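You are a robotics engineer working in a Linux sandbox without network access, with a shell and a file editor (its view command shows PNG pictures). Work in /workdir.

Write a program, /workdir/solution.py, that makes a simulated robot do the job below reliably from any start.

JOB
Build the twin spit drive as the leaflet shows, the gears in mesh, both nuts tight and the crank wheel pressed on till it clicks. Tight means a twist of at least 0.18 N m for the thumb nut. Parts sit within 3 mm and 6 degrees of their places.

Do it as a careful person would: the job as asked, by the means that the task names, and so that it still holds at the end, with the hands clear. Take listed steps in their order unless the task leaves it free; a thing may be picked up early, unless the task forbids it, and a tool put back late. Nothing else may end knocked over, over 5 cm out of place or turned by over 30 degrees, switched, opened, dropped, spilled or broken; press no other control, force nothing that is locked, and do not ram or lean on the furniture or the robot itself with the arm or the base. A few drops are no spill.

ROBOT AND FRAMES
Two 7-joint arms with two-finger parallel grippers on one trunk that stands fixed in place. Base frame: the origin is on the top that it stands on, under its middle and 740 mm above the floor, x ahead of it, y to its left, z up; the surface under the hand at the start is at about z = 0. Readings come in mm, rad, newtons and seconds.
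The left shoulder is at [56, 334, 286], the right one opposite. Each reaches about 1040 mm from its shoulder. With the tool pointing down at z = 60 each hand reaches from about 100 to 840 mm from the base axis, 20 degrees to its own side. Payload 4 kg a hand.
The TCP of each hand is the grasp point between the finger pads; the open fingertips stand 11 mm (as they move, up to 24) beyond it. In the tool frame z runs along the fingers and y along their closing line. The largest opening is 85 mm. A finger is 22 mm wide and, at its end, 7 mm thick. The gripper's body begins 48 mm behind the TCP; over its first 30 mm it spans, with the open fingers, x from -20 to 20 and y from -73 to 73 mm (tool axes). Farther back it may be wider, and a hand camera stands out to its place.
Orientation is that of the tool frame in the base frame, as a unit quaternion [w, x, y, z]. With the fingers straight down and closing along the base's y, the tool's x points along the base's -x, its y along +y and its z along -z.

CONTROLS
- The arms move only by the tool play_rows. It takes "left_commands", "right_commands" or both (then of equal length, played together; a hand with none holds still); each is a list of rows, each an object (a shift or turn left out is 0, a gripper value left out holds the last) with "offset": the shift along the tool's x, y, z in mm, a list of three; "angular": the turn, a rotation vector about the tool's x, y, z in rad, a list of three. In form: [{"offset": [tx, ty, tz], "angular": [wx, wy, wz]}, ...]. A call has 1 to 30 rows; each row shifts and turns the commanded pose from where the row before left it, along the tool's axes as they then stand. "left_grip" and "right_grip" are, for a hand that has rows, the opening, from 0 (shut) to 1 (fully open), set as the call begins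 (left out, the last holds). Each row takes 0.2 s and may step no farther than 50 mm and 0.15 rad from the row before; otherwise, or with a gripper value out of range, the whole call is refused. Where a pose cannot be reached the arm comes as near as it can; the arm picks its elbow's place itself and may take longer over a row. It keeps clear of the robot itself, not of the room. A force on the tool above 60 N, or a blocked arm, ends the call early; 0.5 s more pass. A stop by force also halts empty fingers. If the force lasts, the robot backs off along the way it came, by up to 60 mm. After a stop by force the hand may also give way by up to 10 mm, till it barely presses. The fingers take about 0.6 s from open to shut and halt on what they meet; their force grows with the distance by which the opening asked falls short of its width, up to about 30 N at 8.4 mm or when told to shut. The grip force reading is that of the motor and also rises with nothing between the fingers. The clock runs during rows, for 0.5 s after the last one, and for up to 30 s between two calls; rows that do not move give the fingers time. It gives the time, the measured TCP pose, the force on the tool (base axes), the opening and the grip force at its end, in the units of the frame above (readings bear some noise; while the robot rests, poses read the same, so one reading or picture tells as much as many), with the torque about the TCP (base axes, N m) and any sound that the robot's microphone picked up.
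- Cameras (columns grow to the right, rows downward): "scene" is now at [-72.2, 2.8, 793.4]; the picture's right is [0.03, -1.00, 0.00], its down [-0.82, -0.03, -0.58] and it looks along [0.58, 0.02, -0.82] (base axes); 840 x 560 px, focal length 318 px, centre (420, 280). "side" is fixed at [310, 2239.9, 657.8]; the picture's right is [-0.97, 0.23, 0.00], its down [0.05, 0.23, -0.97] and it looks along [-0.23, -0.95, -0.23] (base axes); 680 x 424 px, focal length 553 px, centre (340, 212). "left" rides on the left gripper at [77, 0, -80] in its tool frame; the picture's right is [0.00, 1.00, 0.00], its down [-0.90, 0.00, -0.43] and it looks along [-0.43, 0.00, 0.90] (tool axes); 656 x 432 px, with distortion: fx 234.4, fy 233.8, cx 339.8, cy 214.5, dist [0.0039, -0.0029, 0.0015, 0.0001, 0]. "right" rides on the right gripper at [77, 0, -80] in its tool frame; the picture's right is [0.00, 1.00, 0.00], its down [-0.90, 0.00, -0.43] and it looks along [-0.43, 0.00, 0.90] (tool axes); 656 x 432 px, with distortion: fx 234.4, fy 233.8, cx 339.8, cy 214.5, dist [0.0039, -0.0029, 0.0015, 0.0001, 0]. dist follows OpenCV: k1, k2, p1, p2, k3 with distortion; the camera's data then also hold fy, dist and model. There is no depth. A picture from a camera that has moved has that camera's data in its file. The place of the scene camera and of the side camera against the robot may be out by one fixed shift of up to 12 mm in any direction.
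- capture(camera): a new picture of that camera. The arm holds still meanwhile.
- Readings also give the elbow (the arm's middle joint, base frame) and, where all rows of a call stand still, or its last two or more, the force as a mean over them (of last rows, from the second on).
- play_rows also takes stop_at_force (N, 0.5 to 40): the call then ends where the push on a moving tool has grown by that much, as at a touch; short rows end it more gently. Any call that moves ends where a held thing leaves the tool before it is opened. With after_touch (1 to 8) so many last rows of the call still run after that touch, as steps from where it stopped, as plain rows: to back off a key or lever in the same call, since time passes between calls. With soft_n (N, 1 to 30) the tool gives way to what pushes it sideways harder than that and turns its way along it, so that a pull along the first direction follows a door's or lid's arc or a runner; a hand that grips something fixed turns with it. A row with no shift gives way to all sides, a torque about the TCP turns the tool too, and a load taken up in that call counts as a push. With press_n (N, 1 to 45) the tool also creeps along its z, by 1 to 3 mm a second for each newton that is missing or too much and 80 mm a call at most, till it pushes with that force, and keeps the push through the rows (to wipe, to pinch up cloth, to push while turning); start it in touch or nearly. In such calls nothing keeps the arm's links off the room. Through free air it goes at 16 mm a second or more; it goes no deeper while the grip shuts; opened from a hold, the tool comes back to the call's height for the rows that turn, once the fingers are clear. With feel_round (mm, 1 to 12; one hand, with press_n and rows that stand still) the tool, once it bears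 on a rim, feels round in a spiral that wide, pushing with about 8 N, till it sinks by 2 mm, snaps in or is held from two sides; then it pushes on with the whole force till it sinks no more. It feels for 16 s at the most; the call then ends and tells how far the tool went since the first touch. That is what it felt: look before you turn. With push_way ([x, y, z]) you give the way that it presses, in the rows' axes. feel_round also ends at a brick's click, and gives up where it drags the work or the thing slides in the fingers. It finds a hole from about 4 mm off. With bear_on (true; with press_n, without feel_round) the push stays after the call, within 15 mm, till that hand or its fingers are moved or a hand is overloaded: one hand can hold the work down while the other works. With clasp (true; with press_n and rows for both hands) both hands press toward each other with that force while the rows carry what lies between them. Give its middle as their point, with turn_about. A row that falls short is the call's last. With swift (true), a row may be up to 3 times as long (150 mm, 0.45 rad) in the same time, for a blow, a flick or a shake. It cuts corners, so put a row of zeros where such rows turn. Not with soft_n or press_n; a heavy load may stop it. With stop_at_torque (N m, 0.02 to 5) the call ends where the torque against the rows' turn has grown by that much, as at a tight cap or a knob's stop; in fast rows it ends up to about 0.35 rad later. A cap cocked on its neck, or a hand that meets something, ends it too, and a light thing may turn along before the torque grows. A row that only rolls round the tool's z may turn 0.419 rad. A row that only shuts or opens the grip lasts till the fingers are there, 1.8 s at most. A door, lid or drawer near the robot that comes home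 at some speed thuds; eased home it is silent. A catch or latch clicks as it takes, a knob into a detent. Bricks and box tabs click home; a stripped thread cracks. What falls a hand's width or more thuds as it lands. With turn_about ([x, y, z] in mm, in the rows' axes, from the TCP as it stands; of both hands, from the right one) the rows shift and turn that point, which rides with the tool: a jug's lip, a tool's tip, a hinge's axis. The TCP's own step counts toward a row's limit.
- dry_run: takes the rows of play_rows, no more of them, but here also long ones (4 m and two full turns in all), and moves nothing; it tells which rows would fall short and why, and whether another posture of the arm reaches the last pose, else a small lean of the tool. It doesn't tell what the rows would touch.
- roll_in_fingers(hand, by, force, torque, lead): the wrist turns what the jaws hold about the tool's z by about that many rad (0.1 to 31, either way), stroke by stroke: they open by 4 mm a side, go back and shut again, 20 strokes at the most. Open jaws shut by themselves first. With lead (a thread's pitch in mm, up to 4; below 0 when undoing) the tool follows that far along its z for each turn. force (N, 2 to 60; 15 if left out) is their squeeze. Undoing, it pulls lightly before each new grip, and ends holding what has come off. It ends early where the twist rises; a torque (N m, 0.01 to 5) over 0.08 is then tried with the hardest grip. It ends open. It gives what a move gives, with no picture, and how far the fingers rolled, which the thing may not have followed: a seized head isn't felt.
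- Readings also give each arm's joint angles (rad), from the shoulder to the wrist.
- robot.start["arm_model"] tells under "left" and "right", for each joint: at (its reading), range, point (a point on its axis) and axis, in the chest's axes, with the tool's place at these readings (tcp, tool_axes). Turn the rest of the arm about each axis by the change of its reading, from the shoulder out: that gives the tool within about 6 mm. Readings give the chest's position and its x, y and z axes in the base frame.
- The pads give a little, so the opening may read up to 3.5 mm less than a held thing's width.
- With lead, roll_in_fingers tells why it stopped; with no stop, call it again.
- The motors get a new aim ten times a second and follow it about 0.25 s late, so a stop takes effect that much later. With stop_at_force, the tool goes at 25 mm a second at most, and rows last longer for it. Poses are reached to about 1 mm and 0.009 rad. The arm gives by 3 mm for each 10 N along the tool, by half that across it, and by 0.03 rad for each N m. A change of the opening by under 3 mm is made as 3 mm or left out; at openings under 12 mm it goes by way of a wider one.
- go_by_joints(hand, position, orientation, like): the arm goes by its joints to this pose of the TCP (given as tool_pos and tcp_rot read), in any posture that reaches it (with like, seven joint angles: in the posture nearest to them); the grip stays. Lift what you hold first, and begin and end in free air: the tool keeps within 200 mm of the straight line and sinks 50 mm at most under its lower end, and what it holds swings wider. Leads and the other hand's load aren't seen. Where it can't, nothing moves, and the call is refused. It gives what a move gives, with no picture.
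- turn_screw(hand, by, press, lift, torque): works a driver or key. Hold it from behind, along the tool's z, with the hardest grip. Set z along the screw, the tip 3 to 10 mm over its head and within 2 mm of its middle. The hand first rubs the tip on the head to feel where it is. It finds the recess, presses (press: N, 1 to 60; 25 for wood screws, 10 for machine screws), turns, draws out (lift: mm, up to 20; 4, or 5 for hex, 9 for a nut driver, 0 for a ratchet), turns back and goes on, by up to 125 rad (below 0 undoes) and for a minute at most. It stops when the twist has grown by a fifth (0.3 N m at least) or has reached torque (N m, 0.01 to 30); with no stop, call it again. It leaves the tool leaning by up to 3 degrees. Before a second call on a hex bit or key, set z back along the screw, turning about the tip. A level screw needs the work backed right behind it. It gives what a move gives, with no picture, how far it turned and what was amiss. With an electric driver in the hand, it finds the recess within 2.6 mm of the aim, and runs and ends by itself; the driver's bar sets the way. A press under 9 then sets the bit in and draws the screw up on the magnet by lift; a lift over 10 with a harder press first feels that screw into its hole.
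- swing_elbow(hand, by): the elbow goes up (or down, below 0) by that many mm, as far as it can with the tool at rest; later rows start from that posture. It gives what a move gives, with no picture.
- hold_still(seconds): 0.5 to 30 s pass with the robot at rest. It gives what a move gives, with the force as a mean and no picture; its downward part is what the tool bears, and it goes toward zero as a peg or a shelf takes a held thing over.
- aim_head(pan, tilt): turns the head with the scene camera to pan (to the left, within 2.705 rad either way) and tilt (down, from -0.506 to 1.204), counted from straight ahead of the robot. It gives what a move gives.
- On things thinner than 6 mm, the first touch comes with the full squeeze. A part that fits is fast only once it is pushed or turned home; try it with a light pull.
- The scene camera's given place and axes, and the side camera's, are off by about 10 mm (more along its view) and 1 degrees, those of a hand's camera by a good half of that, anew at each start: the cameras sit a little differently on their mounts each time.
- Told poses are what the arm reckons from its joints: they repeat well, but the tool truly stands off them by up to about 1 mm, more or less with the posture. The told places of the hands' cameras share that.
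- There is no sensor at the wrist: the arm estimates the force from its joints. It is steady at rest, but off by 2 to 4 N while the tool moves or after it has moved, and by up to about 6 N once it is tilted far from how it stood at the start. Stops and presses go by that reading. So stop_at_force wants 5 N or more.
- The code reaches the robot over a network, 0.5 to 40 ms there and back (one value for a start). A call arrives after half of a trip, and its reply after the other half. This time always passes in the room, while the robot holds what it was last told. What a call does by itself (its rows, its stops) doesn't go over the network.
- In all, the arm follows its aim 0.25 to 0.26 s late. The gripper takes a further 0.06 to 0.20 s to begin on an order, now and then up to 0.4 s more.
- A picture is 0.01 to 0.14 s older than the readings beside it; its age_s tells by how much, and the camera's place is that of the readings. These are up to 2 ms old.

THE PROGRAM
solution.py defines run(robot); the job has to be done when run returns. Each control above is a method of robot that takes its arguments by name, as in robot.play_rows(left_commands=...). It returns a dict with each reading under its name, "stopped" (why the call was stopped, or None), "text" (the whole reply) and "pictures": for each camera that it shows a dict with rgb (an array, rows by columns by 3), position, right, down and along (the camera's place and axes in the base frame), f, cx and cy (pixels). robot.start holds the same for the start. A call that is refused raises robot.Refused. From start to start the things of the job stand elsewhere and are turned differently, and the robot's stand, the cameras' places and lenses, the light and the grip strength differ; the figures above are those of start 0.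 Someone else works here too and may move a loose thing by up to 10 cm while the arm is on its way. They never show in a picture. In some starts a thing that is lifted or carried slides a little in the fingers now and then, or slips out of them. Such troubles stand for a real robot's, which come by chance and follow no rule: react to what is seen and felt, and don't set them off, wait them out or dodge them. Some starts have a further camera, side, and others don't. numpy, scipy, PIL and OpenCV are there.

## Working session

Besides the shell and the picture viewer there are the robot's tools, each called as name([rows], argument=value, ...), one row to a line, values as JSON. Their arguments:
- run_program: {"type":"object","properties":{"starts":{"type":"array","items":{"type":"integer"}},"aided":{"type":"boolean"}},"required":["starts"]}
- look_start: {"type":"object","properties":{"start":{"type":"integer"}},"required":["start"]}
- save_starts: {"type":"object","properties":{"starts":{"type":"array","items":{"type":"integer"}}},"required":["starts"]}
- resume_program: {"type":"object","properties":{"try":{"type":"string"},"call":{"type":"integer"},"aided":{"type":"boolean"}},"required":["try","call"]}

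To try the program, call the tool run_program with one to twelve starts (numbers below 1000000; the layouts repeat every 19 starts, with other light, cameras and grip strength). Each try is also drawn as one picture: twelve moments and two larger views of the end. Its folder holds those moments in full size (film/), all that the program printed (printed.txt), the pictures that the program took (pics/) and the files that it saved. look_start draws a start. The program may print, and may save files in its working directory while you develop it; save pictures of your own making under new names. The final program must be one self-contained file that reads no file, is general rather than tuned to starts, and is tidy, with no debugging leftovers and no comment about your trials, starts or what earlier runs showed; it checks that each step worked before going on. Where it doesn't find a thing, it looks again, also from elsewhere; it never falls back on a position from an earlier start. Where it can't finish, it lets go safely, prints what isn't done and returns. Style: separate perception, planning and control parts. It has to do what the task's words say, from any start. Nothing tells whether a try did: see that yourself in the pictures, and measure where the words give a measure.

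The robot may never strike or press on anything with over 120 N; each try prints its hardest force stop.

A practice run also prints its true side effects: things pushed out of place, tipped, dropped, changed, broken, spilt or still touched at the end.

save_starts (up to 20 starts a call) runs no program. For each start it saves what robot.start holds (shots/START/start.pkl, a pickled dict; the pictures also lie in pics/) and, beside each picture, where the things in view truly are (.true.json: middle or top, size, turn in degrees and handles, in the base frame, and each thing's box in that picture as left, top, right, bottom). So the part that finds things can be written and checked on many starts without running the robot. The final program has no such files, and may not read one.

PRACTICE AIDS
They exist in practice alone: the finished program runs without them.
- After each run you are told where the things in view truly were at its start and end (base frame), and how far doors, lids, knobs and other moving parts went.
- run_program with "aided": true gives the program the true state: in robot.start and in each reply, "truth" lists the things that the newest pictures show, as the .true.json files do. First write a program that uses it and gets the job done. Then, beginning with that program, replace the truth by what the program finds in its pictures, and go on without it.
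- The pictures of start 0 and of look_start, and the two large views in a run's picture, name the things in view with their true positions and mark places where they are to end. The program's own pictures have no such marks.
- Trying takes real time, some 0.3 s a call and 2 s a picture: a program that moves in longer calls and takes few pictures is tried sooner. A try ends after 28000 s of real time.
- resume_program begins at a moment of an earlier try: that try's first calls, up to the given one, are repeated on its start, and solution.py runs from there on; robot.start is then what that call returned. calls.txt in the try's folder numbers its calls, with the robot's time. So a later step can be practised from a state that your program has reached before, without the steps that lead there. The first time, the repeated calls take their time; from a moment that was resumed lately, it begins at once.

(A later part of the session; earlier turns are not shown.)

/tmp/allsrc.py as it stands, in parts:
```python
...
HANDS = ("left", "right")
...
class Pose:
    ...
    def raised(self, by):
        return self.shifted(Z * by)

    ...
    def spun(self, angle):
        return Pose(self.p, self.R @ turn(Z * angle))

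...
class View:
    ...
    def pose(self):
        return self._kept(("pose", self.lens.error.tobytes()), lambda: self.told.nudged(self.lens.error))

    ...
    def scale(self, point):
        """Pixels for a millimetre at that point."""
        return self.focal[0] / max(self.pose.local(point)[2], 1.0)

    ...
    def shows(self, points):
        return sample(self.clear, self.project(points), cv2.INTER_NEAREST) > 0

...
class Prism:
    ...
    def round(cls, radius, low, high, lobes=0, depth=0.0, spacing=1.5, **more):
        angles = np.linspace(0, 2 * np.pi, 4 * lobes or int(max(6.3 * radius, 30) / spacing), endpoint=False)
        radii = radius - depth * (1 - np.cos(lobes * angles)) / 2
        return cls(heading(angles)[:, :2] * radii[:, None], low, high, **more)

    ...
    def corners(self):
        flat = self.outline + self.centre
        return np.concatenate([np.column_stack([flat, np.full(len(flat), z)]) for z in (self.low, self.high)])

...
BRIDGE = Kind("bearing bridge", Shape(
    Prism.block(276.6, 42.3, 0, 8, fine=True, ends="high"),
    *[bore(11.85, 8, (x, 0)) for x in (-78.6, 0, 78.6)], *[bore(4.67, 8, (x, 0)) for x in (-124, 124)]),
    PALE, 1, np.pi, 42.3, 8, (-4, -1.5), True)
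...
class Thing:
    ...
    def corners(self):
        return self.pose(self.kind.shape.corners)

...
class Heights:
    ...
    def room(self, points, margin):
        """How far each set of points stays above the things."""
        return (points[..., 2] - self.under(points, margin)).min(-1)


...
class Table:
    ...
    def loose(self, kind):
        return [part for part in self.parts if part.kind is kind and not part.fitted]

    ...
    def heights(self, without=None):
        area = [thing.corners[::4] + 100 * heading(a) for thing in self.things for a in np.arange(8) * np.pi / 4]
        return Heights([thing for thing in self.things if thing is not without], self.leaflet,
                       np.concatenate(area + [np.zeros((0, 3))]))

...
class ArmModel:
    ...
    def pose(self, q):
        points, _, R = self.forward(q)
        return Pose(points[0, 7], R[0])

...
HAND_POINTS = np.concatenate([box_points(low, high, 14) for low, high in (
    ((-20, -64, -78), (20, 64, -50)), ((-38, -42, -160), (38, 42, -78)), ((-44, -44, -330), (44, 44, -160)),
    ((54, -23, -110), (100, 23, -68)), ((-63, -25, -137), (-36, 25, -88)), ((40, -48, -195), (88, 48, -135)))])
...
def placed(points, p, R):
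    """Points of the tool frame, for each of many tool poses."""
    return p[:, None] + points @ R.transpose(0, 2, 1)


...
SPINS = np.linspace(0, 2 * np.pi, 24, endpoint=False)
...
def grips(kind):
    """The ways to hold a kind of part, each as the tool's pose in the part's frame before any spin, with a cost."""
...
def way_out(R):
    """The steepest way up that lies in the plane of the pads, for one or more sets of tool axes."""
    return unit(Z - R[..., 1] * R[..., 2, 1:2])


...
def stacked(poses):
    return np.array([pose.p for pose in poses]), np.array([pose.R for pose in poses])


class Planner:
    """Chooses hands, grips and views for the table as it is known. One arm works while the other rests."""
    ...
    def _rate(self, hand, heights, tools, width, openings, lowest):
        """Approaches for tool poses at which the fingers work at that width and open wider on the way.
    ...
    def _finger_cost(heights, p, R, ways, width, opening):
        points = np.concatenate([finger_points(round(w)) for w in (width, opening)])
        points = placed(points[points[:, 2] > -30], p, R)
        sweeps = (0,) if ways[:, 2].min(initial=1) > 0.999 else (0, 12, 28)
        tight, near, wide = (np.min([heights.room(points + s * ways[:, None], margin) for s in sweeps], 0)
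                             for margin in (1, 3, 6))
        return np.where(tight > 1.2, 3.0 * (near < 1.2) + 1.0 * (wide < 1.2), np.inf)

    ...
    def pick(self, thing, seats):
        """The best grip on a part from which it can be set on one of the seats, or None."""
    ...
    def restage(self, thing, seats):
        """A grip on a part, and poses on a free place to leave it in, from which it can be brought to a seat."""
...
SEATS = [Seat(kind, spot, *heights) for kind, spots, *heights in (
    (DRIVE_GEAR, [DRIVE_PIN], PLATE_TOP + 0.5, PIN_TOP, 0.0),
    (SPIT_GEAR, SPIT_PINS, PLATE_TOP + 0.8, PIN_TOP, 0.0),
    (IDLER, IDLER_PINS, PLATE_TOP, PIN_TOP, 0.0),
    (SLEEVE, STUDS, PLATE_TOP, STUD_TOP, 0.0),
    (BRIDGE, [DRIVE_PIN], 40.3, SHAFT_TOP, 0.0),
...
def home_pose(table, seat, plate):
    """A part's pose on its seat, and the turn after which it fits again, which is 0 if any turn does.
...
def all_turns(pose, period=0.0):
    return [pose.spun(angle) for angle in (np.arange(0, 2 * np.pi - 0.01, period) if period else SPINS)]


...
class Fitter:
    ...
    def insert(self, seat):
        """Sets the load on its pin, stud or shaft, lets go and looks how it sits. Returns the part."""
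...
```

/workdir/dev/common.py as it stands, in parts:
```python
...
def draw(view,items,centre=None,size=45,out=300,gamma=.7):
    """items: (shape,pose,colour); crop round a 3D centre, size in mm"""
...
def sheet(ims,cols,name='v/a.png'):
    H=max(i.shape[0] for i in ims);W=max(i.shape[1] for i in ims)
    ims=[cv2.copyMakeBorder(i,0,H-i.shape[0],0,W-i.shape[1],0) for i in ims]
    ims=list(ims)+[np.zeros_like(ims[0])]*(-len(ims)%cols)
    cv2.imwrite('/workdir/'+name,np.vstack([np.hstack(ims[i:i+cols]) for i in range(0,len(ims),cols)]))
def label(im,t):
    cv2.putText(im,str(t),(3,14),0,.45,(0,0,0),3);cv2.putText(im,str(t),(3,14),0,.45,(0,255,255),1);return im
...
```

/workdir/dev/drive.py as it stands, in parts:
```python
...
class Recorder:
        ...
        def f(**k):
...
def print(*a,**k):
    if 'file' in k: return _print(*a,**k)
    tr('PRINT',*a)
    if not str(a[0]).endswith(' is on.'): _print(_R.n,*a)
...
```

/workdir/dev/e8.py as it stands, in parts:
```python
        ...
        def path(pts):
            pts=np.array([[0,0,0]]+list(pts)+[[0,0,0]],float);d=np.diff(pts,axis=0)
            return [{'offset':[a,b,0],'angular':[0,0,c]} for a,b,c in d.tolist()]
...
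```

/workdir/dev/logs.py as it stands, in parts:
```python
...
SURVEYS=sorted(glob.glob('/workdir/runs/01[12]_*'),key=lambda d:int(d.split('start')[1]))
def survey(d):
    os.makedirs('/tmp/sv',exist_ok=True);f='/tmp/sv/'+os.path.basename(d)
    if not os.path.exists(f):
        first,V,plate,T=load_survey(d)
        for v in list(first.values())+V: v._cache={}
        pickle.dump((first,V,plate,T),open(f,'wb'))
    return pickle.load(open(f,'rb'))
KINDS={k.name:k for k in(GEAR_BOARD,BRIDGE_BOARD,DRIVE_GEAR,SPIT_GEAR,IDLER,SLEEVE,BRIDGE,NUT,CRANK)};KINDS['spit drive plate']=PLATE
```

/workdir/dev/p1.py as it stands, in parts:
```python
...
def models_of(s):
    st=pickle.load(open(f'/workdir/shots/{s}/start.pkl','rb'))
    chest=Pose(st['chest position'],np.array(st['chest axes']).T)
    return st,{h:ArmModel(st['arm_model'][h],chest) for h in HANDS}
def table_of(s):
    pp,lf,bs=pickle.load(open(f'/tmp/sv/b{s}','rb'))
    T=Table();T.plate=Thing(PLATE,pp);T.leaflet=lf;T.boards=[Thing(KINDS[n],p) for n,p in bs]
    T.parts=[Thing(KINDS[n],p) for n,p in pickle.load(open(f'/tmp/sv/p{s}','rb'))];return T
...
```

```bash
cd /workdir
cat > dev/p2.py <<'EOF'
from p1 import *
import allsrc
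s=int(sys.argv[1]);k=KINDS[sys.argv[2]];st,M=models_of(s);T=table_of(s);J={h:np.array(st[h+'_joint angles']) for h in HANDS};P=Planner(M,T,J.get)
first,V,plate,TT=survey([d for d in SURVEYS if d.endswith('start%d'%s)][0])
seat=[x for x in SEATS if x.kind is k][0]
home,per=home_pose(T,seat,T.plate.pose);home=home.raised(seat.rest)
print('plate',T.plate.pose.p,'leaflet',T.leaflet.p,np.degrees(T.leaflet.yaw))
ims=[]
for th in T.loose(k):
    a=P.pick(th,all_turns(home,per if k is BRIDGE else 0));print(th.pose.p,'axis',th.pose.axis,a and round(a.cost,1),[t['centre'] for t in TT if t['name']==k.name])
    if a: continue
    H=T.heights(th)
    faces=[th.pose]+[th.pose@k.flip]*(k.reversible and th.pose.tilt>1)
    tools=[f.spun(sp)@t for t,c in grips(k) for f in faces for sp in ((0,np.pi) if k is BRIDGE else SPINS)];tools=[t for t in tools if t.R[2,2]<-.35]
    p,R=stacked(tools);w=way_out(R);lev=w[:,2]>.88
    fc=np.isfinite(P._finger_cost(H,p,R,w,k.width,k.width+10))&lev
    hd=fc&(H.room(placed(HAND_POINTS,p,R),10)>4)
    print(' tools',len(tools),'level',lev.sum(),'fingers',fc.sum(),'hand',hd.sum(),'arm',[sum(x is not None for x in P._rate(h,H,tools,k.width,(k.width+18,k.width+10),np.full(len(tools),th.corners[:,2].min()))) for h in HANDS])
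    t0=time.time();r=P.restage(th,all_turns(home,per if k is BRIDGE else 0));print(' restage',r[0] and (r[0].hand,round(r[0].cost,1),r[1][0].p,np.degrees(r[1][0].tilt)),round(time.time()-t0))
    for v in V: v.screens=[]
    W=sorted([v for v in V if v.shows(th.centre)],key=lambda v:-v.scale(th.centre))[:2]
    ims+=[label(draw(v,[(k.shape,th.pose,(255,0,255))],th.centre,70+k.radius*.6,300),s) for v in W]
if ims: sheet(ims,len(ims),f'v/n{s}.png')
EOF
export OMP_NUM_THREADS=1 OPENBLAS_NUM_THREADS=1
(python dev/p2.py 1 "spacer sleeve"; python dev/p2.py 3 "idler gear"; python dev/p2.py 5 "spacer sleeve") > /tmp/a.txt 2>&1 &
(python dev/p2.py 31 "thumb nut"; python dev/p2.py 36 "thumb nut"; python dev/p2.py 34 "bearing bridge") > /tmp/b.txt 2>&1; wait; cat /tmp/a.txt /tmp/b.txt
python - <<'EOF'
import sys;sys.path.insert(0,'/workdir/dev')
from common import *
sheet([cv2.imread(f) for f in sorted(glob.glob('/workdir/v/n*.png'))],2)
EOF
```

```text
plate [497.502 196.395   0.   ] leaflet [365.104 424.962   0.   ] 39.55422480477825
[749.559 394.197  10.   ] axis [-0.  0.  1.] 5.7 [[749.0, 396.0, 23.0], [782.0, 273.0, 9.0]]
[791.261 262.924   8.994] axis [-0.7    0.714  0.   ] 11.6 [[749.0, 396.0, 23.0], [782.0, 273.0, 9.0]]
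plate [ 437.862 -177.471    0.   ] leaflet [424.728 157.322   0.   ] -14.716197243913534
[ 14.565 -87.547   9.5  ] axis [-0. -0.  1.] 11.5 [[15.0, -87.0, 22.0], [155.0, -55.0, 19.0]]
[155.835 -60.369   7.483] axis [-0.004  0.406  0.914] 4.2 [[15.0, -87.0, 22.0], [155.0, -55.0, 19.0]]
plate [407.465 157.184   0.   ] leaflet [ 386.926 -168.454    0.   ] -172.56760551217297
[ 42.096 246.619  10.   ] axis [0. 0. 1.] 13.1 [[245.0, 166.0, 9.0], [42.0, 245.0, 23.0]]
[231.642 166.912   8.98 ] axis [1.    0.009 0.   ] 10.5 [[245.0, 166.0, 9.0], [42.0, 245.0, 23.0]]
plate [397.967 195.595   0.   ] leaflet [430.062 -97.347   0.   ] 173.16197243913527
[ 15.17  253.484   7.376] axis [-0.082  0.727  0.682] None [[14.0, 259.0, 12.0], [66.0, 187.0, 17.0]]
 tools 581 level 264 fingers 93 hand 61 arm [0, 0]
 restage None 17
[ 66.251 186.733  10.   ] axis [-0. -0.  1.] 3.2 [[14.0, 259.0, 12.0], [66.0, 187.0, 17.0]]
plate [509.342 200.916   0.   ] leaflet [379.342 446.083   0.   ] 45.580986219567635
[756.452 257.781  10.   ] axis [-0.  0.  1.] 4.7 [[754.0, 258.0, 17.0], [896.0, 459.0, 12.0]]
[895.823 455.629   7.655] axis [0.485 0.577 0.657] None [[754.0, 258.0, 17.0], [896.0, 459.0, 12.0]]
 tools 567 level 205 fingers 85 hand 54 arm [0, 0]
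 restage None 16
plate [ 500.383 -119.672    0.   ] leaflet [182.813 -58.982   0.   ] 91.43239448782707
[394.814 212.348  11.499] axis [-0.005  0.001  1.   ] None [[394.0, 212.0, 24.0]]
 tools 42 level 42 fingers 0 hand 0 arm [0, 0]
 restage None 5
```

View /workdir/v/a.png

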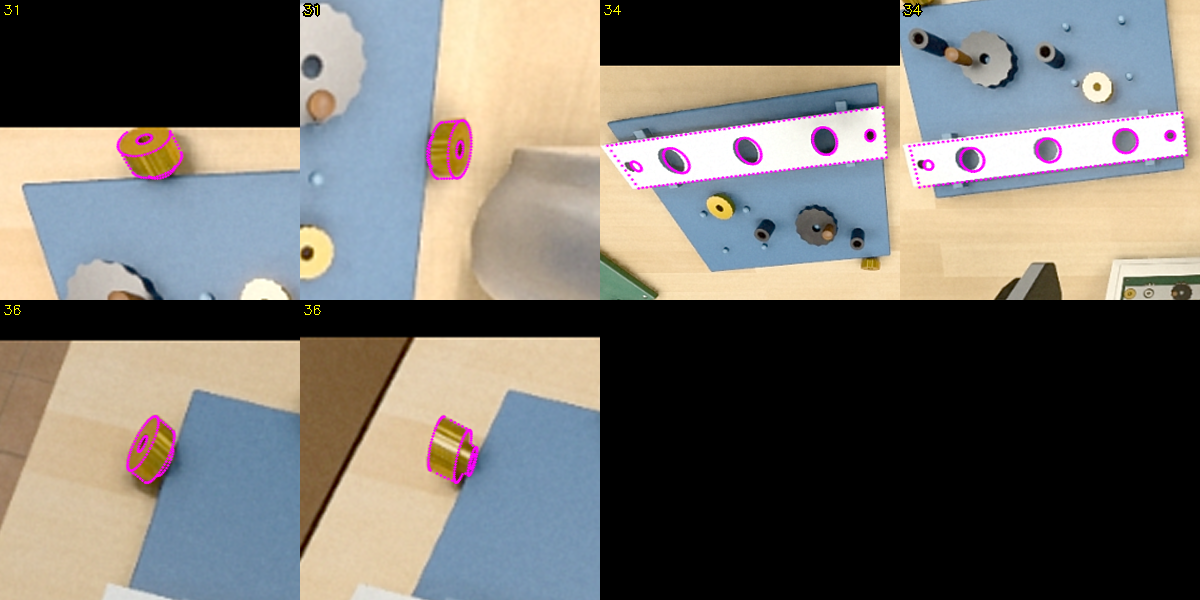

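```bash
cd /workdir && wc -l src/*.py
```

```text
    20 src/00_head.py
   110 src/10_geometry.py
   191 src/20_camera.py
   176 src/21_fit.py
   166 src/22_things.py
   141 src/23_overview.py
   268 src/30_table.py
    90 src/40_kinematics.py
   135 src/41_room.py
   197 src/42_plans.py
    74 src/43_steps.py
    77 src/50_rig.py
   182 src/51_arms.py
   201 src/52_fitter.py
    93 src/60_job.py
  2121 total
```

```bash
cd /workdir && cat src/50_rig.py src/51_arms.py
```

```text
# ======================================================================================
# Control: the robot's motions
# ======================================================================================

class Mishap(Exception):
    """Something went otherwise than planned; the step may be tried again."""


class Rig:
    """The robot's controls, with its latest readings."""

    def __init__(self, robot):
        self.robot, self.readings, self.sounds = robot, dict(robot.start), []
        chest = Pose(robot.start["chest position"], np.transpose(robot.start["chest axes"]))
        self.models = {hand: ArmModel(robot.start["arm_model"][hand], chest) for hand in HANDS}
        self.lenses = {camera: Lens() for camera in robot.start["pictures"]}
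        self.first_views = {camera: self._view(camera, picture) for camera, picture in robot.start["pictures"].items()}

    def call(self, control, **arguments):
        try:
            reply = getattr(self.robot, control)(**arguments)
        except self.robot.Refused as refusal:
            raise Mishap(f"{control} was refused: {refusal}") from refusal
        self.readings.update(reply)
        if reply.get("heard"):
            self.sounds.append((str(reply["heard"]), min(self.tool(hand).p[2] for hand in HANDS)))
        return reply

    def tool(self, hand):
        w, x, y, z = self.readings[f"{hand}_tcp_rot"]
        return Pose(self.readings[f"{hand}_tool_pos"], Rotation.from_quat([x, y, z, w]).as_matrix())

    def joints(self, hand):
        return np.array(self.readings[f"{hand}_joint angles"])

    def opening(self, hand):
        return self.readings[f"{hand}_grip_width"]

    def force(self, hand):
        return np.array(self.readings[f"{hand}_force"])

    def _view(self, camera, picture):
        return View(picture, self.lenses[camera], self.opening(camera) if camera in HANDS else None)

    def look(self, camera):
        return self._view(camera, self.call("capture", camera=camera)["pictures"][camera])

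    def swing(self, hand, joints, tool=None):
        """Goes to a posture by the joints; tool is the exact pose wanted there."""
        tool = tool or self.models[hand].pose(joints)
        x, y, z, w = Rotation.from_matrix(tool.R).as_quat().tolist()
        reply = self.call("go_by_joints", hand=hand, position=tool.p.tolist(), orientation=[w, x, y, z], like=joints.tolist())
        if reply["stopped"]:
            raise Mishap(f"the {hand} arm was stopped on its way: {reply['stopped']}")

    def glide(self, hand, *stops, step=25.0, opening=None, **options):
        """Moves the tool in straight lines through the stops. Returns the last reply."""
        path = [self.tool(hand)]
        for stop in stops:
            distance, angle = path[-1].gap(stop)
            count = int(max(distance / step, angle / 0.12)) + 1
            path += [path[-1].towards(stop, (k + 1) / count) for k in range(count)]
        steps = [a.inverse() @ b for a, b in itertools.pairwise(path)]
        rows = [{"offset": s.p.tolist(), "angular": turn_vector(s.R).tolist()} for s in steps]
        rows += [{}] * (not options or not rows)
        if opening is not None:
            options[f"{hand}_grip"] = float(np.clip(opening / FULL_OPENING, 0, 1))
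        for first in range(0, len(rows), 30):
            reply = self.call("play_rows", **{f"{hand}_commands": rows[first:first + 30]}, **options)
            if reply["stopped"]:
                break
        return reply

    def grip(self, hand, opening):
        return self.glide(hand, opening=opening)


@dataclass
class Load:
    """A part in the fingers: its pose in the tool's frame, and the pose in which it lay before."""
    hand: str
    kind: Kind
    held: Pose
    origin: Pose


class Arms:
    """Moves one arm at a time along planned routes, and keeps track of what it holds."""

    def __init__(self, rig, table):
        self.rig, self.table, self.planner, self.load = rig, table, Planner(rig.models, table, rig.joints), None

    def carried(self, hand):
        """Points of the fingers and of their load, in the tool's frame."""
        points = finger_points(round(self.rig.opening(hand)))[::9]
        if self.load and self.load.hand == hand:
            points = np.concatenate([points, self.load.held(self.load.kind.shape.corners[::5])])
        return points

    @property
    def held_part(self):
        return Thing(self.load.kind, self.rig.tool(self.load.hand) @ self.load.held)

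    def check_load(self):
        """Raises a mishap if the fingers have lost their load."""
        if self.load and self.rig.opening(self.load.hand) < self.load.kind.width - 5:
            self.drop("has slipped out of the fingers")

    def drop(self, why):
        kind, self.table.last_known[self.load.kind] = self.load.kind, self.held_part.centre
        self.load = None
        raise Mishap(f"the {kind.name} {why}")

    def reach(self, approach, opening=None):
        """Brings a hand to the start of an approach, after the other has made way."""
        self.park(other(approach.hand))
        self.rise(approach.hand)
        if opening is not None and abs(self.rig.opening(approach.hand) - opening) > 2:
            self.rig.grip(approach.hand, opening)
        self.travel(approach.hand, approach.joints, approach.hover)

    def park(self, hand):
        rest = self.planner.rest(hand)
        if np.abs(self.rig.joints(hand) - rest).max() > 0.25:
            self.rise(hand)
            self.travel(hand, rest)

    def rise(self, hand):
        """Lifts the hand, in the plane of its pads, till the fingers and their load are above all the work."""
        tool = self.rig.tool(hand)
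        missing = CARRY_HEIGHT - tool(self.carried(hand))[:, 2].min()
        if missing > 8:
            way = way_out(tool.R)
            self.glide(hand, tool.shifted(way * min(missing, 20)), tool.shifted(way * missing / way[2]), step=15)

    def travel(self, hand, joints, tool=None):
        trouble = Mishap(f"the {hand} arm finds no way")
        for seed in range(5):
            route = self.planner.route(hand, joints, self.carried(hand), seed)
            try:
                for posture in route or ():
                    self.rig.swing(hand, posture, tool if posture is route[-1] else None)
                    self.check_load()
            except Mishap as mishap:
                trouble = mishap
                if mishap.__cause__ is None:
                    self.check_load()
                    raise
            else:
                if route:
                    return
        raise trouble

    def glide(self, hand, *stops, **options):
        reply = self.rig.glide(hand, *stops, **options)
        self.check_load()
        return reply

    def lower(self, hand, *stops, beyond=0.0, step=4.0):
        """Moves through the stops, and some way down beyond the last, till the tool meets something.
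        Returns how far above the last stop it then is."""
        self.glide(hand, *stops[:-1], stops[-1].raised(-beyond), step=step, stop_at_force=8)
        return self.rig.tool(hand).p[2] - stops[-1].p[2]

    def press(self, hand, force, *stops):
        """Pushes straight down with a force, while the tool goes through the stops or else stands still."""
        tool = self.rig.tool(hand)
        return self.glide(hand, *(stops or [tool] * 6), press_n=force, push_way=(-Z @ tool.R).tolist())


class Scout:
    """Takes the pictures that the table is read from."""

    def __init__(self, rig, table, arms):
        self.rig, self.table, self.arms = rig, table, arms
        self.cameras = {hand: rig.first_views[hand] for hand in HANDS}

    def view_of(self, points, distances, earlier=(), hands=HANDS):
        """A hand's view of some points from another side than the earlier ones, or None."""
        cameras = {hand: self.cameras[hand] for hand in hands}
        approach = self.arms.planner.look(cameras, points, distances, [view.pose.p for view in earlier])
        if approach is None:
            return None
        try:
            self.arms.reach(approach, FULL_OPENING)
        except Mishap as mishap:
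            print(f"A view is left out: {mishap}.")
            return None
        return self.rig.look(approach.hand)

    def views_of(self, points, distances, count, earlier=(), hands=HANDS):
        views = list(earlier)
        for _ in range(count):
            views += filter(None, [self.view_of(points, distances, views, hands)])
        return views

    def get_bearings(self):
        """Finds the plate, the boards and the leaflet, and calibrates the hands' cameras on the bare plate."""
        views = list(self.rig.first_views.values())
        for view in self._wider_views():
            views += filter(None, [view])
            if self.table.spot(views):
                break
        else:
            raise Mishap("the plate, the two boards and the leaflet were not all found")
        for hand in HANDS:
            self._calibrate(hand)

    def _wider_views(self):
        """Nothing at first; then views past the plate, where the leaflet may stand, and at last of all the table."""
        yield None
        spots = [[x, y, 0] for x in (500, 250) for y in (0, 350, -350)]
        if self.table.plate and len(self.table.boards) == 2:
            aside = 230 * np.cross(Z, unit(self.table.boards[0].pose.p - self.table.boards[1].pose.p))
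            spots = [self.table.plate.pose.p + aside, self.table.plate.pose.p - aside] + spots
        for number, spot in enumerate(np.array(spots, float)):
            yield self.view_of(box_corners(spot - [200, 200, 0], spot + 200), (450, 550))
            if number == 1:
                for hand in HANDS:
                    self.arms.park(hand)
                yield self.rig.look("scene")

    def _calibrate(self, hand):
        views = []
        for count in (2, 1, 1, 1):
            views = self.views_of(self.table.plate.pose(PLATE_OUTLINE.corners[::4]), (190, 230, 280), count, views, [hand])
            pose, score = calibrate(views[::-1][:3], self.table.plate.pose) if views else (None, 0.0)
            if score > 0.5:
                self.table.plate.pose = pose
                return
        raise Mishap(f"the {hand} hand's camera does not make out the plate")

    def survey_boards(self):
        """Finds the parts on and about the boards."""
        for board in sorted(self.table.boards, key=lambda board: board.pose.p[1]):
            points = board.pose(box_points((-165, -125, 15), (165, 125, 15), 40))
            views = self.views_of(points, (250, 290, 340), 3)
            if views:
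                read = read_board(views, board.pose)
                board.kind, board.pose = read.kind, read.pose
            for kind in BOARD_PARTS[board.kind]:
                self.table.last_known[kind] = board.pose.p
                self.table.find(views, kind, board.pose(box_corners((-175, -135, 0), (175, 135, 10))))

    def seek(self, kind):
        """Looks for a part that is not where it was: round its last known place, then farther and farther off."""
        centre = self.table.last_known.get(kind, self.table.plate.pose.p) * [1, 1, 0]
        spots = [centre] + [centre + far * heading(angle) for far, step in ((210, 4), (420, 2)) for angle in SPINS[::step]]
        half = 150 + 100 * (kind is BRIDGE)
        for spot in spots:
            points, views = spot + box_points((-half, -half, 15), (half, half, 15), 50), []
            for count in (2, 1)[:2 if spot is centre else 1] if spot[0] > 0 and norm(spot) < 1000 else ():
                views = self.views_of(points, (260, 300, 360), count, views)
                self.table.find(views, kind, points, tumbled=True)
                if self.table.loose(kind):
                    return
        raise Mishap(f"no {kind.name} was found")
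```

```bash
cd /workdir && cat src/52_fitter.py src/60_job.py
```

```text
class Fitter:
    """Takes parts and sets them on their seats, and checks each of these."""

    def __init__(self, rig, table, arms, scout):
        self.rig, self.table, self.arms, self.scout, self.planner = rig, table, arms, scout, arms.planner

    def resting_on(self, seat, plate=None):
        """Where a part comes to rest on its seat, and the turn after which it fits again."""
        pose, period = home_pose(self.table, seat, plate or self.table.plate.pose)
        return pose.raised(seat.rest), period

    def take(self, part, approach):
        """Grips a part and lifts it, looking twice on the way down whether it still lies as planned."""
        hand, kind, planned = approach.hand, part.kind, part.pose
        self.arms.reach(approach, approach.opening)
        grip = self._regard(part, planned, approach)
        rise = way_out(grip.R) / way_out(grip.R)[2]
        clear = part.corners[:, 2].max() + 10 - grip(self.arms.carried(hand))[:, 2].min()
        self.arms.lower(hand, grip.shifted(rise * clear), step=12)
        grip = self._regard(part, planned, approach)
        self.table.forget(part)
        if self.arms.lower(hand, grip.shifted(rise * (clear - 6)), grip) > 2.5:
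            raise Mishap(f"the fingers met something on their way down to the {kind.name}")
        self.rig.grip(hand, 0)
        width = self.rig.opening(hand)
        if abs(width - kind.width + 1) > 3:
            self.rig.grip(hand, max(approach.opening, width + 6))
            raise Mishap(f"the fingers closed to {width:.0f} mm, which is not the {kind.name}'s width")
        held = self.rig.tool(hand).inverse() @ part.pose
        held = held @ kind.flip if kind.reversible and (approach.tool.inverse() @ planned).R[2, 2] > 0 else held
        self.arms.load = Load(hand, kind, squared_up(kind, held), part.pose)
        self.arms.rise(hand)
        self._see_load()

    def _regard(self, part, planned, approach):
        """The planned grip, moved along with the part as a new picture shows it."""
        if self.table.follow(self.rig.look(approach.hand), part) < STILL_THERE:
            self.table.forget(part)
            raise Mishap(f"the {part.kind.name} is no longer where it was")
        pose = part.pose if part.kind is BRIDGE else part.pose.spun_like(planned)
        if pose.gap(planned)[0] > 7 or pose.gap(planned)[1] > 0.2:
            raise Mishap(f"the {part.kind.name} lies otherwise than it seemed")
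        if pose.gap(planned)[1] < 0.02 and part.kind is not BRIDGE:
            pose = Pose(pose.p, planned.R)
        return pose @ planned.inverse() @ approach.tool

    def _see_load(self):
        load = self.arms.load
        view = self.rig.look(load.hand)
        load.held, _ = find_in_hand(view, load.kind, load.held)
        return view

    def put_down(self, poses):
        """Sets the load down in one of several poses and lets go. Returns whether there was a way to."""
        load = self.arms.load
        approach = self.planner.place(load.hand, load.kind, load.held, poses)
        if approach is None:
            return False
        pose = approach.tool @ load.held
        self.arms.reach(approach)
        self._see_load()
        goal = pose.spun_like(self.arms.held_part.pose) @ load.held.inverse()
        self.arms.lower(load.hand, goal.at_height(approach.hover.p[2]), goal.raised(12), step=10)
        self.arms.lower(load.hand, goal, beyond=4, step=3)
        part = self.let_go(approach.opening)
        self.table.parts.append(part)
        if self.table.follow(self.rig.look(load.hand), part) < STILL_THERE:
            self.table.forget(part)
        return True

    def let_go(self, opening):
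        """Opens the fingers and lifts the hand. Returns the part as it was left."""
        hand, part, self.arms.load = self.arms.load.hand, self.arms.held_part, None
        self.table.last_known[part.kind] = part.centre
        self.rig.grip(hand, opening)
        self.arms.rise(hand)
        return part

    def insert(self, seat):
        """Sets the load on its pin, stud or shaft, lets go and looks how it sits. Returns the part."""
        load = self.arms.load
        for _ in range(4):
            approach = self.planner.place(load.hand, load.kind, load.held, all_turns(*self.resting_on(seat)))
            if approach is None:
                raise Mishap(f"the {load.kind.name} can't reach its place as it is held")
            self.arms.reach(approach)
            if self._thread_on(seat, approach):
                self.let_go(approach.opening)
                return self.inspect(load.hand, seat)
            self.arms.rise(load.hand)
        raise Mishap(f"the {load.kind.name} does not go on")

    def _aim(self, seat):
        """The tool's pose that puts the load on its seat, from one picture of both."""
        view, part = self._see_load(), self.arms.held_part
        if seat.kind.teeth:
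            self.table.follow_teeth(view, part)
        pose, period = self.resting_on(seat, self.table.follow_plate(view, [part]))
        return pose.spun_like(part.pose, period) @ self.arms.load.held.inverse()

    def _thread_on(self, seat, approach):
        """Lowers the load onto its seat, wiggling where it catches. Returns whether it went on."""
        hand, travel = approach.hand, seat.entry - seat.foot - seat.rest
        goal = self._aim(seat)
        if goal.gap(approach.tool)[1] > 0.3:
            return False
        if self.arms.lower(hand, goal.at_height(approach.hover.p[2] - 3), goal.raised(travel + 7), step=10) > 3:
            return False
        goal = self._aim(seat)
        gap = self.arms.lower(hand, goal.raised(travel + 3), goal, beyond=2.5, step=3)
        for reach in (1.0, 1.8, 2.5, 1.5):
            if gap < 2.0:
                break
            self.arms.press(hand, 6, *wiggle(seat.kind, self.rig.tool(hand), self.arms.load.held, reach))
            gap, before = self.rig.tool(hand).p[2] - goal.p[2], gap
            if gap < 3.0 and before - gap < 0.4:
                break
        if seat.kind is CRANK and gap < 3.0:
            self.press_till_snap(hand, (19, 24))
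        return gap < max(3.0, 0.5 * travel)

    def press_till_snap(self, hand, forces):
        for force in forces:
            if not self.clicked:
                self.arms.press(hand, force)

    @property
    def clicked(self):
        """Whether the crank wheel has snapped onto the shaft."""
        return any("snap" in sound and abs(height - SHAFT_TOP) < 40 for sound, height in self.rig.sounds)

    def inspect(self, hand, seat):
        """Notes the part that sits on a seat. If the hand's picture leaves a doubt, others are taken."""
        views, sightings = [self.rig.look(hand)], []
        while True:
            home, _ = home_pose(self.table, seat, self.table.follow_plate(views[-1]))
            part, score = self.table.on_post(views[-1], seat.kind, home, seat.entry - seat.foot + 4)
            rise = part.pose.p[2] - home.p[2]
            part.fitted = rise < seat.rest + 2.5 and part.pose.tilt < 0.09
            if part.fitted:
                part.pose = Pose(home.p + Z * max(rise, 0), turn(Z * part.pose.yaw))
            sightings.append((score * (1.5 if part.fitted else 1), part))
            if (part.fitted and score > LIKELY) or len(views) == 3:
                break
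            self.table.parts.append(part)
            count, views = len(views), self.scout.views_of(part.corners[::4], (150, 180, 220), 1, views)
            self.table.parts.remove(part)
            if len(views) == count:
                break
        score, part = max(sightings, key=lambda sighting: sighting[0])
        if score < STILL_THERE:
            raise Mishap(f"the {seat.kind.name} is not on its place")
        self.table.parts.append(part)
        if not part.fitted:
            raise Mishap(f"the {seat.kind.name} has not gone down to its place")
        return part


TIGHT = 0.25            # N m asked of each nut
THREAD_PITCH = 1.25
ROLL_OPENING = 41.0


class Finisher:
    """Screws the nuts down and presses the crank wheel home."""

    def __init__(self, rig, table, arms, fitter):
        self.rig, self.table, self.arms, self.fitter = rig, table, arms, fitter

    def _come_over(self, seat, part, level, width, opening):
        """Brings an empty hand straight over a part on its seat, for the fingertips to reach a level above its foot
        when they stand at that width. Returns the hand and the tool's pose for that."""
        tip = Z * (level + fingertip(width))
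        approach = self.arms.planner.touch([Pose(part.pose(tip), pointing_down(yaw)) for yaw in SPINS], opening, part)
        if approach is None:
            raise Mishap(f"no hand can stand straight over the {part.kind.name}")
        self.arms.reach(approach, opening)
        post = self.table.follow_plate(self.rig.look(approach.hand))([*seat.spot, 0])
        return approach.hand, Pose([*post[:2], part.pose(tip)[2]], approach.tool.R)

    def tighten(self, seat, nut):
        """Screws a nut down its stud till it bears on the bridge with the twist asked for."""
        hand, grip = self._come_over(seat, nut, 4.0, NUT.width, ROLL_OPENING)
        if self.arms.lower(hand, grip.raised(20), grip) > 2.5:
            raise Mishap("the fingers met something on their way down to the thumb nut")
        way = 2 * np.pi * (nut.pose.p[2] - seat.foot) / THREAD_PITCH
        rolled, tight = self._roll(hand, way + 12)
        return hand, rolled, tight

    def _roll(self, hand, angle, torque=TIGHT):
        """Turns the nut on by up to that angle. Returns how far it went, and whether the twist rose to the torque."""
        rolled = 0.0
        for _ in range(8):
            reply = self.rig.call("roll_in_fingers", hand=hand, by=min(angle - rolled, 30), force=20, torque=torque,
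                                  lead=THREAD_PITCH)
            rolled += reply["fingers rolled"]
            if reply["stopped"] or rolled > angle - 0.5:
                break
        return rolled, "torque asked for" in (reply["stopped"] or "")


# ======================================================================================
# The job
# ======================================================================================

ATTEMPTS = 8


class Job:
    """Fills the seats in the leaflet's order, and tries a step again after a mishap."""

    def __init__(self, robot):
        self.rig, self.table = Rig(robot), Table()
        self.arms = Arms(self.rig, self.table)
        self.scout = Scout(self.rig, self.table, self.arms)
        self.fitter = Fitter(self.rig, self.table, self.arms, self.scout)
        self.to_do = list(SEATS)

    def prepare(self):
        self.scout.get_bearings()
        self.scout.survey_boards()

    def build(self):
        while self.to_do:
            self.fill(self.to_do[0])
            print(f"The {self.to_do.pop(0).kind.name} is on.")

    def fill(self, seat):
        for _ in range(ATTEMPTS):
            try:
                self.fetch(seat)
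                part = self.fitter.insert(seat)
                if seat.kind is NUT:
                    self.fitter.tighten(seat, part)
                if seat.kind is CRANK:
                    self.fitter.press_home(seat, part)
                return
            except Mishap as mishap:
                print(f"Trying again: {mishap}.")
                self.empty_hand()
        raise Mishap(f"the {seat.kind.name} could not be fitted")

    def fetch(self, seat):
        """Takes a part for a seat, by way of a free place if it can't go there as it lies."""
        kind, planner = seat.kind, self.arms.planner
        pose, period = self.fitter.resting_on(seat)
        goals = all_turns(pose, period * (kind is BRIDGE))
        for _ in range(3):
            if not self.table.loose(kind):
                self.scout.seek(kind)
            plans = [(planner.pick(part, goals), part) for part in self.table.loose(kind)]
            if any(approach for approach, _ in plans):
                approach, part = min((plan for plan in plans if plan[0]), key=lambda plan: plan[0].cost)
                return self.fitter.take(part, approach)
            part = plans[0][1]
            approach, poses = planner.restage(part, goals)
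            if approach is None:
                self.table.forget(part)
                break
            self.fitter.take(part, approach)
            if not self.fitter.put_down(poses):
                break
        raise Mishap(f"no grip was found that brings the {kind.name} to its place")

    def empty_hand(self):
        """Sets down what is still held: on a free place, or else where it was taken from."""
        load = self.arms.load
        if load is None:
            return
        try:
            places = free_places(self.table, load.kind)[:6]
            choices = [poses for place in places for poses in resting_poses(load.kind, place)] + [[load.origin]]
            any(self.fitter.put_down(poses) for poses in choices)
        except Mishap as mishap:
            print(f"While setting it down: {mishap}.")

    def withdraw(self):
        self.empty_hand()
        for hand in HANDS:
            try:
                self.arms.park(hand)
            except Mishap as mishap:
                print(f"The {hand} arm stays where it is: {mishap}.")


def run(robot):
    job = Job(robot)
    try:
        job.prepare()
        job.build()
    except Mishap as mishap:
        print(f"Giving up: {mishap}.")
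    job.withdraw()
    print("Not done: " + ", ".join(seat.kind.name for seat in job.to_do) + "." if job.to_do else "The spit drive is built.")
```

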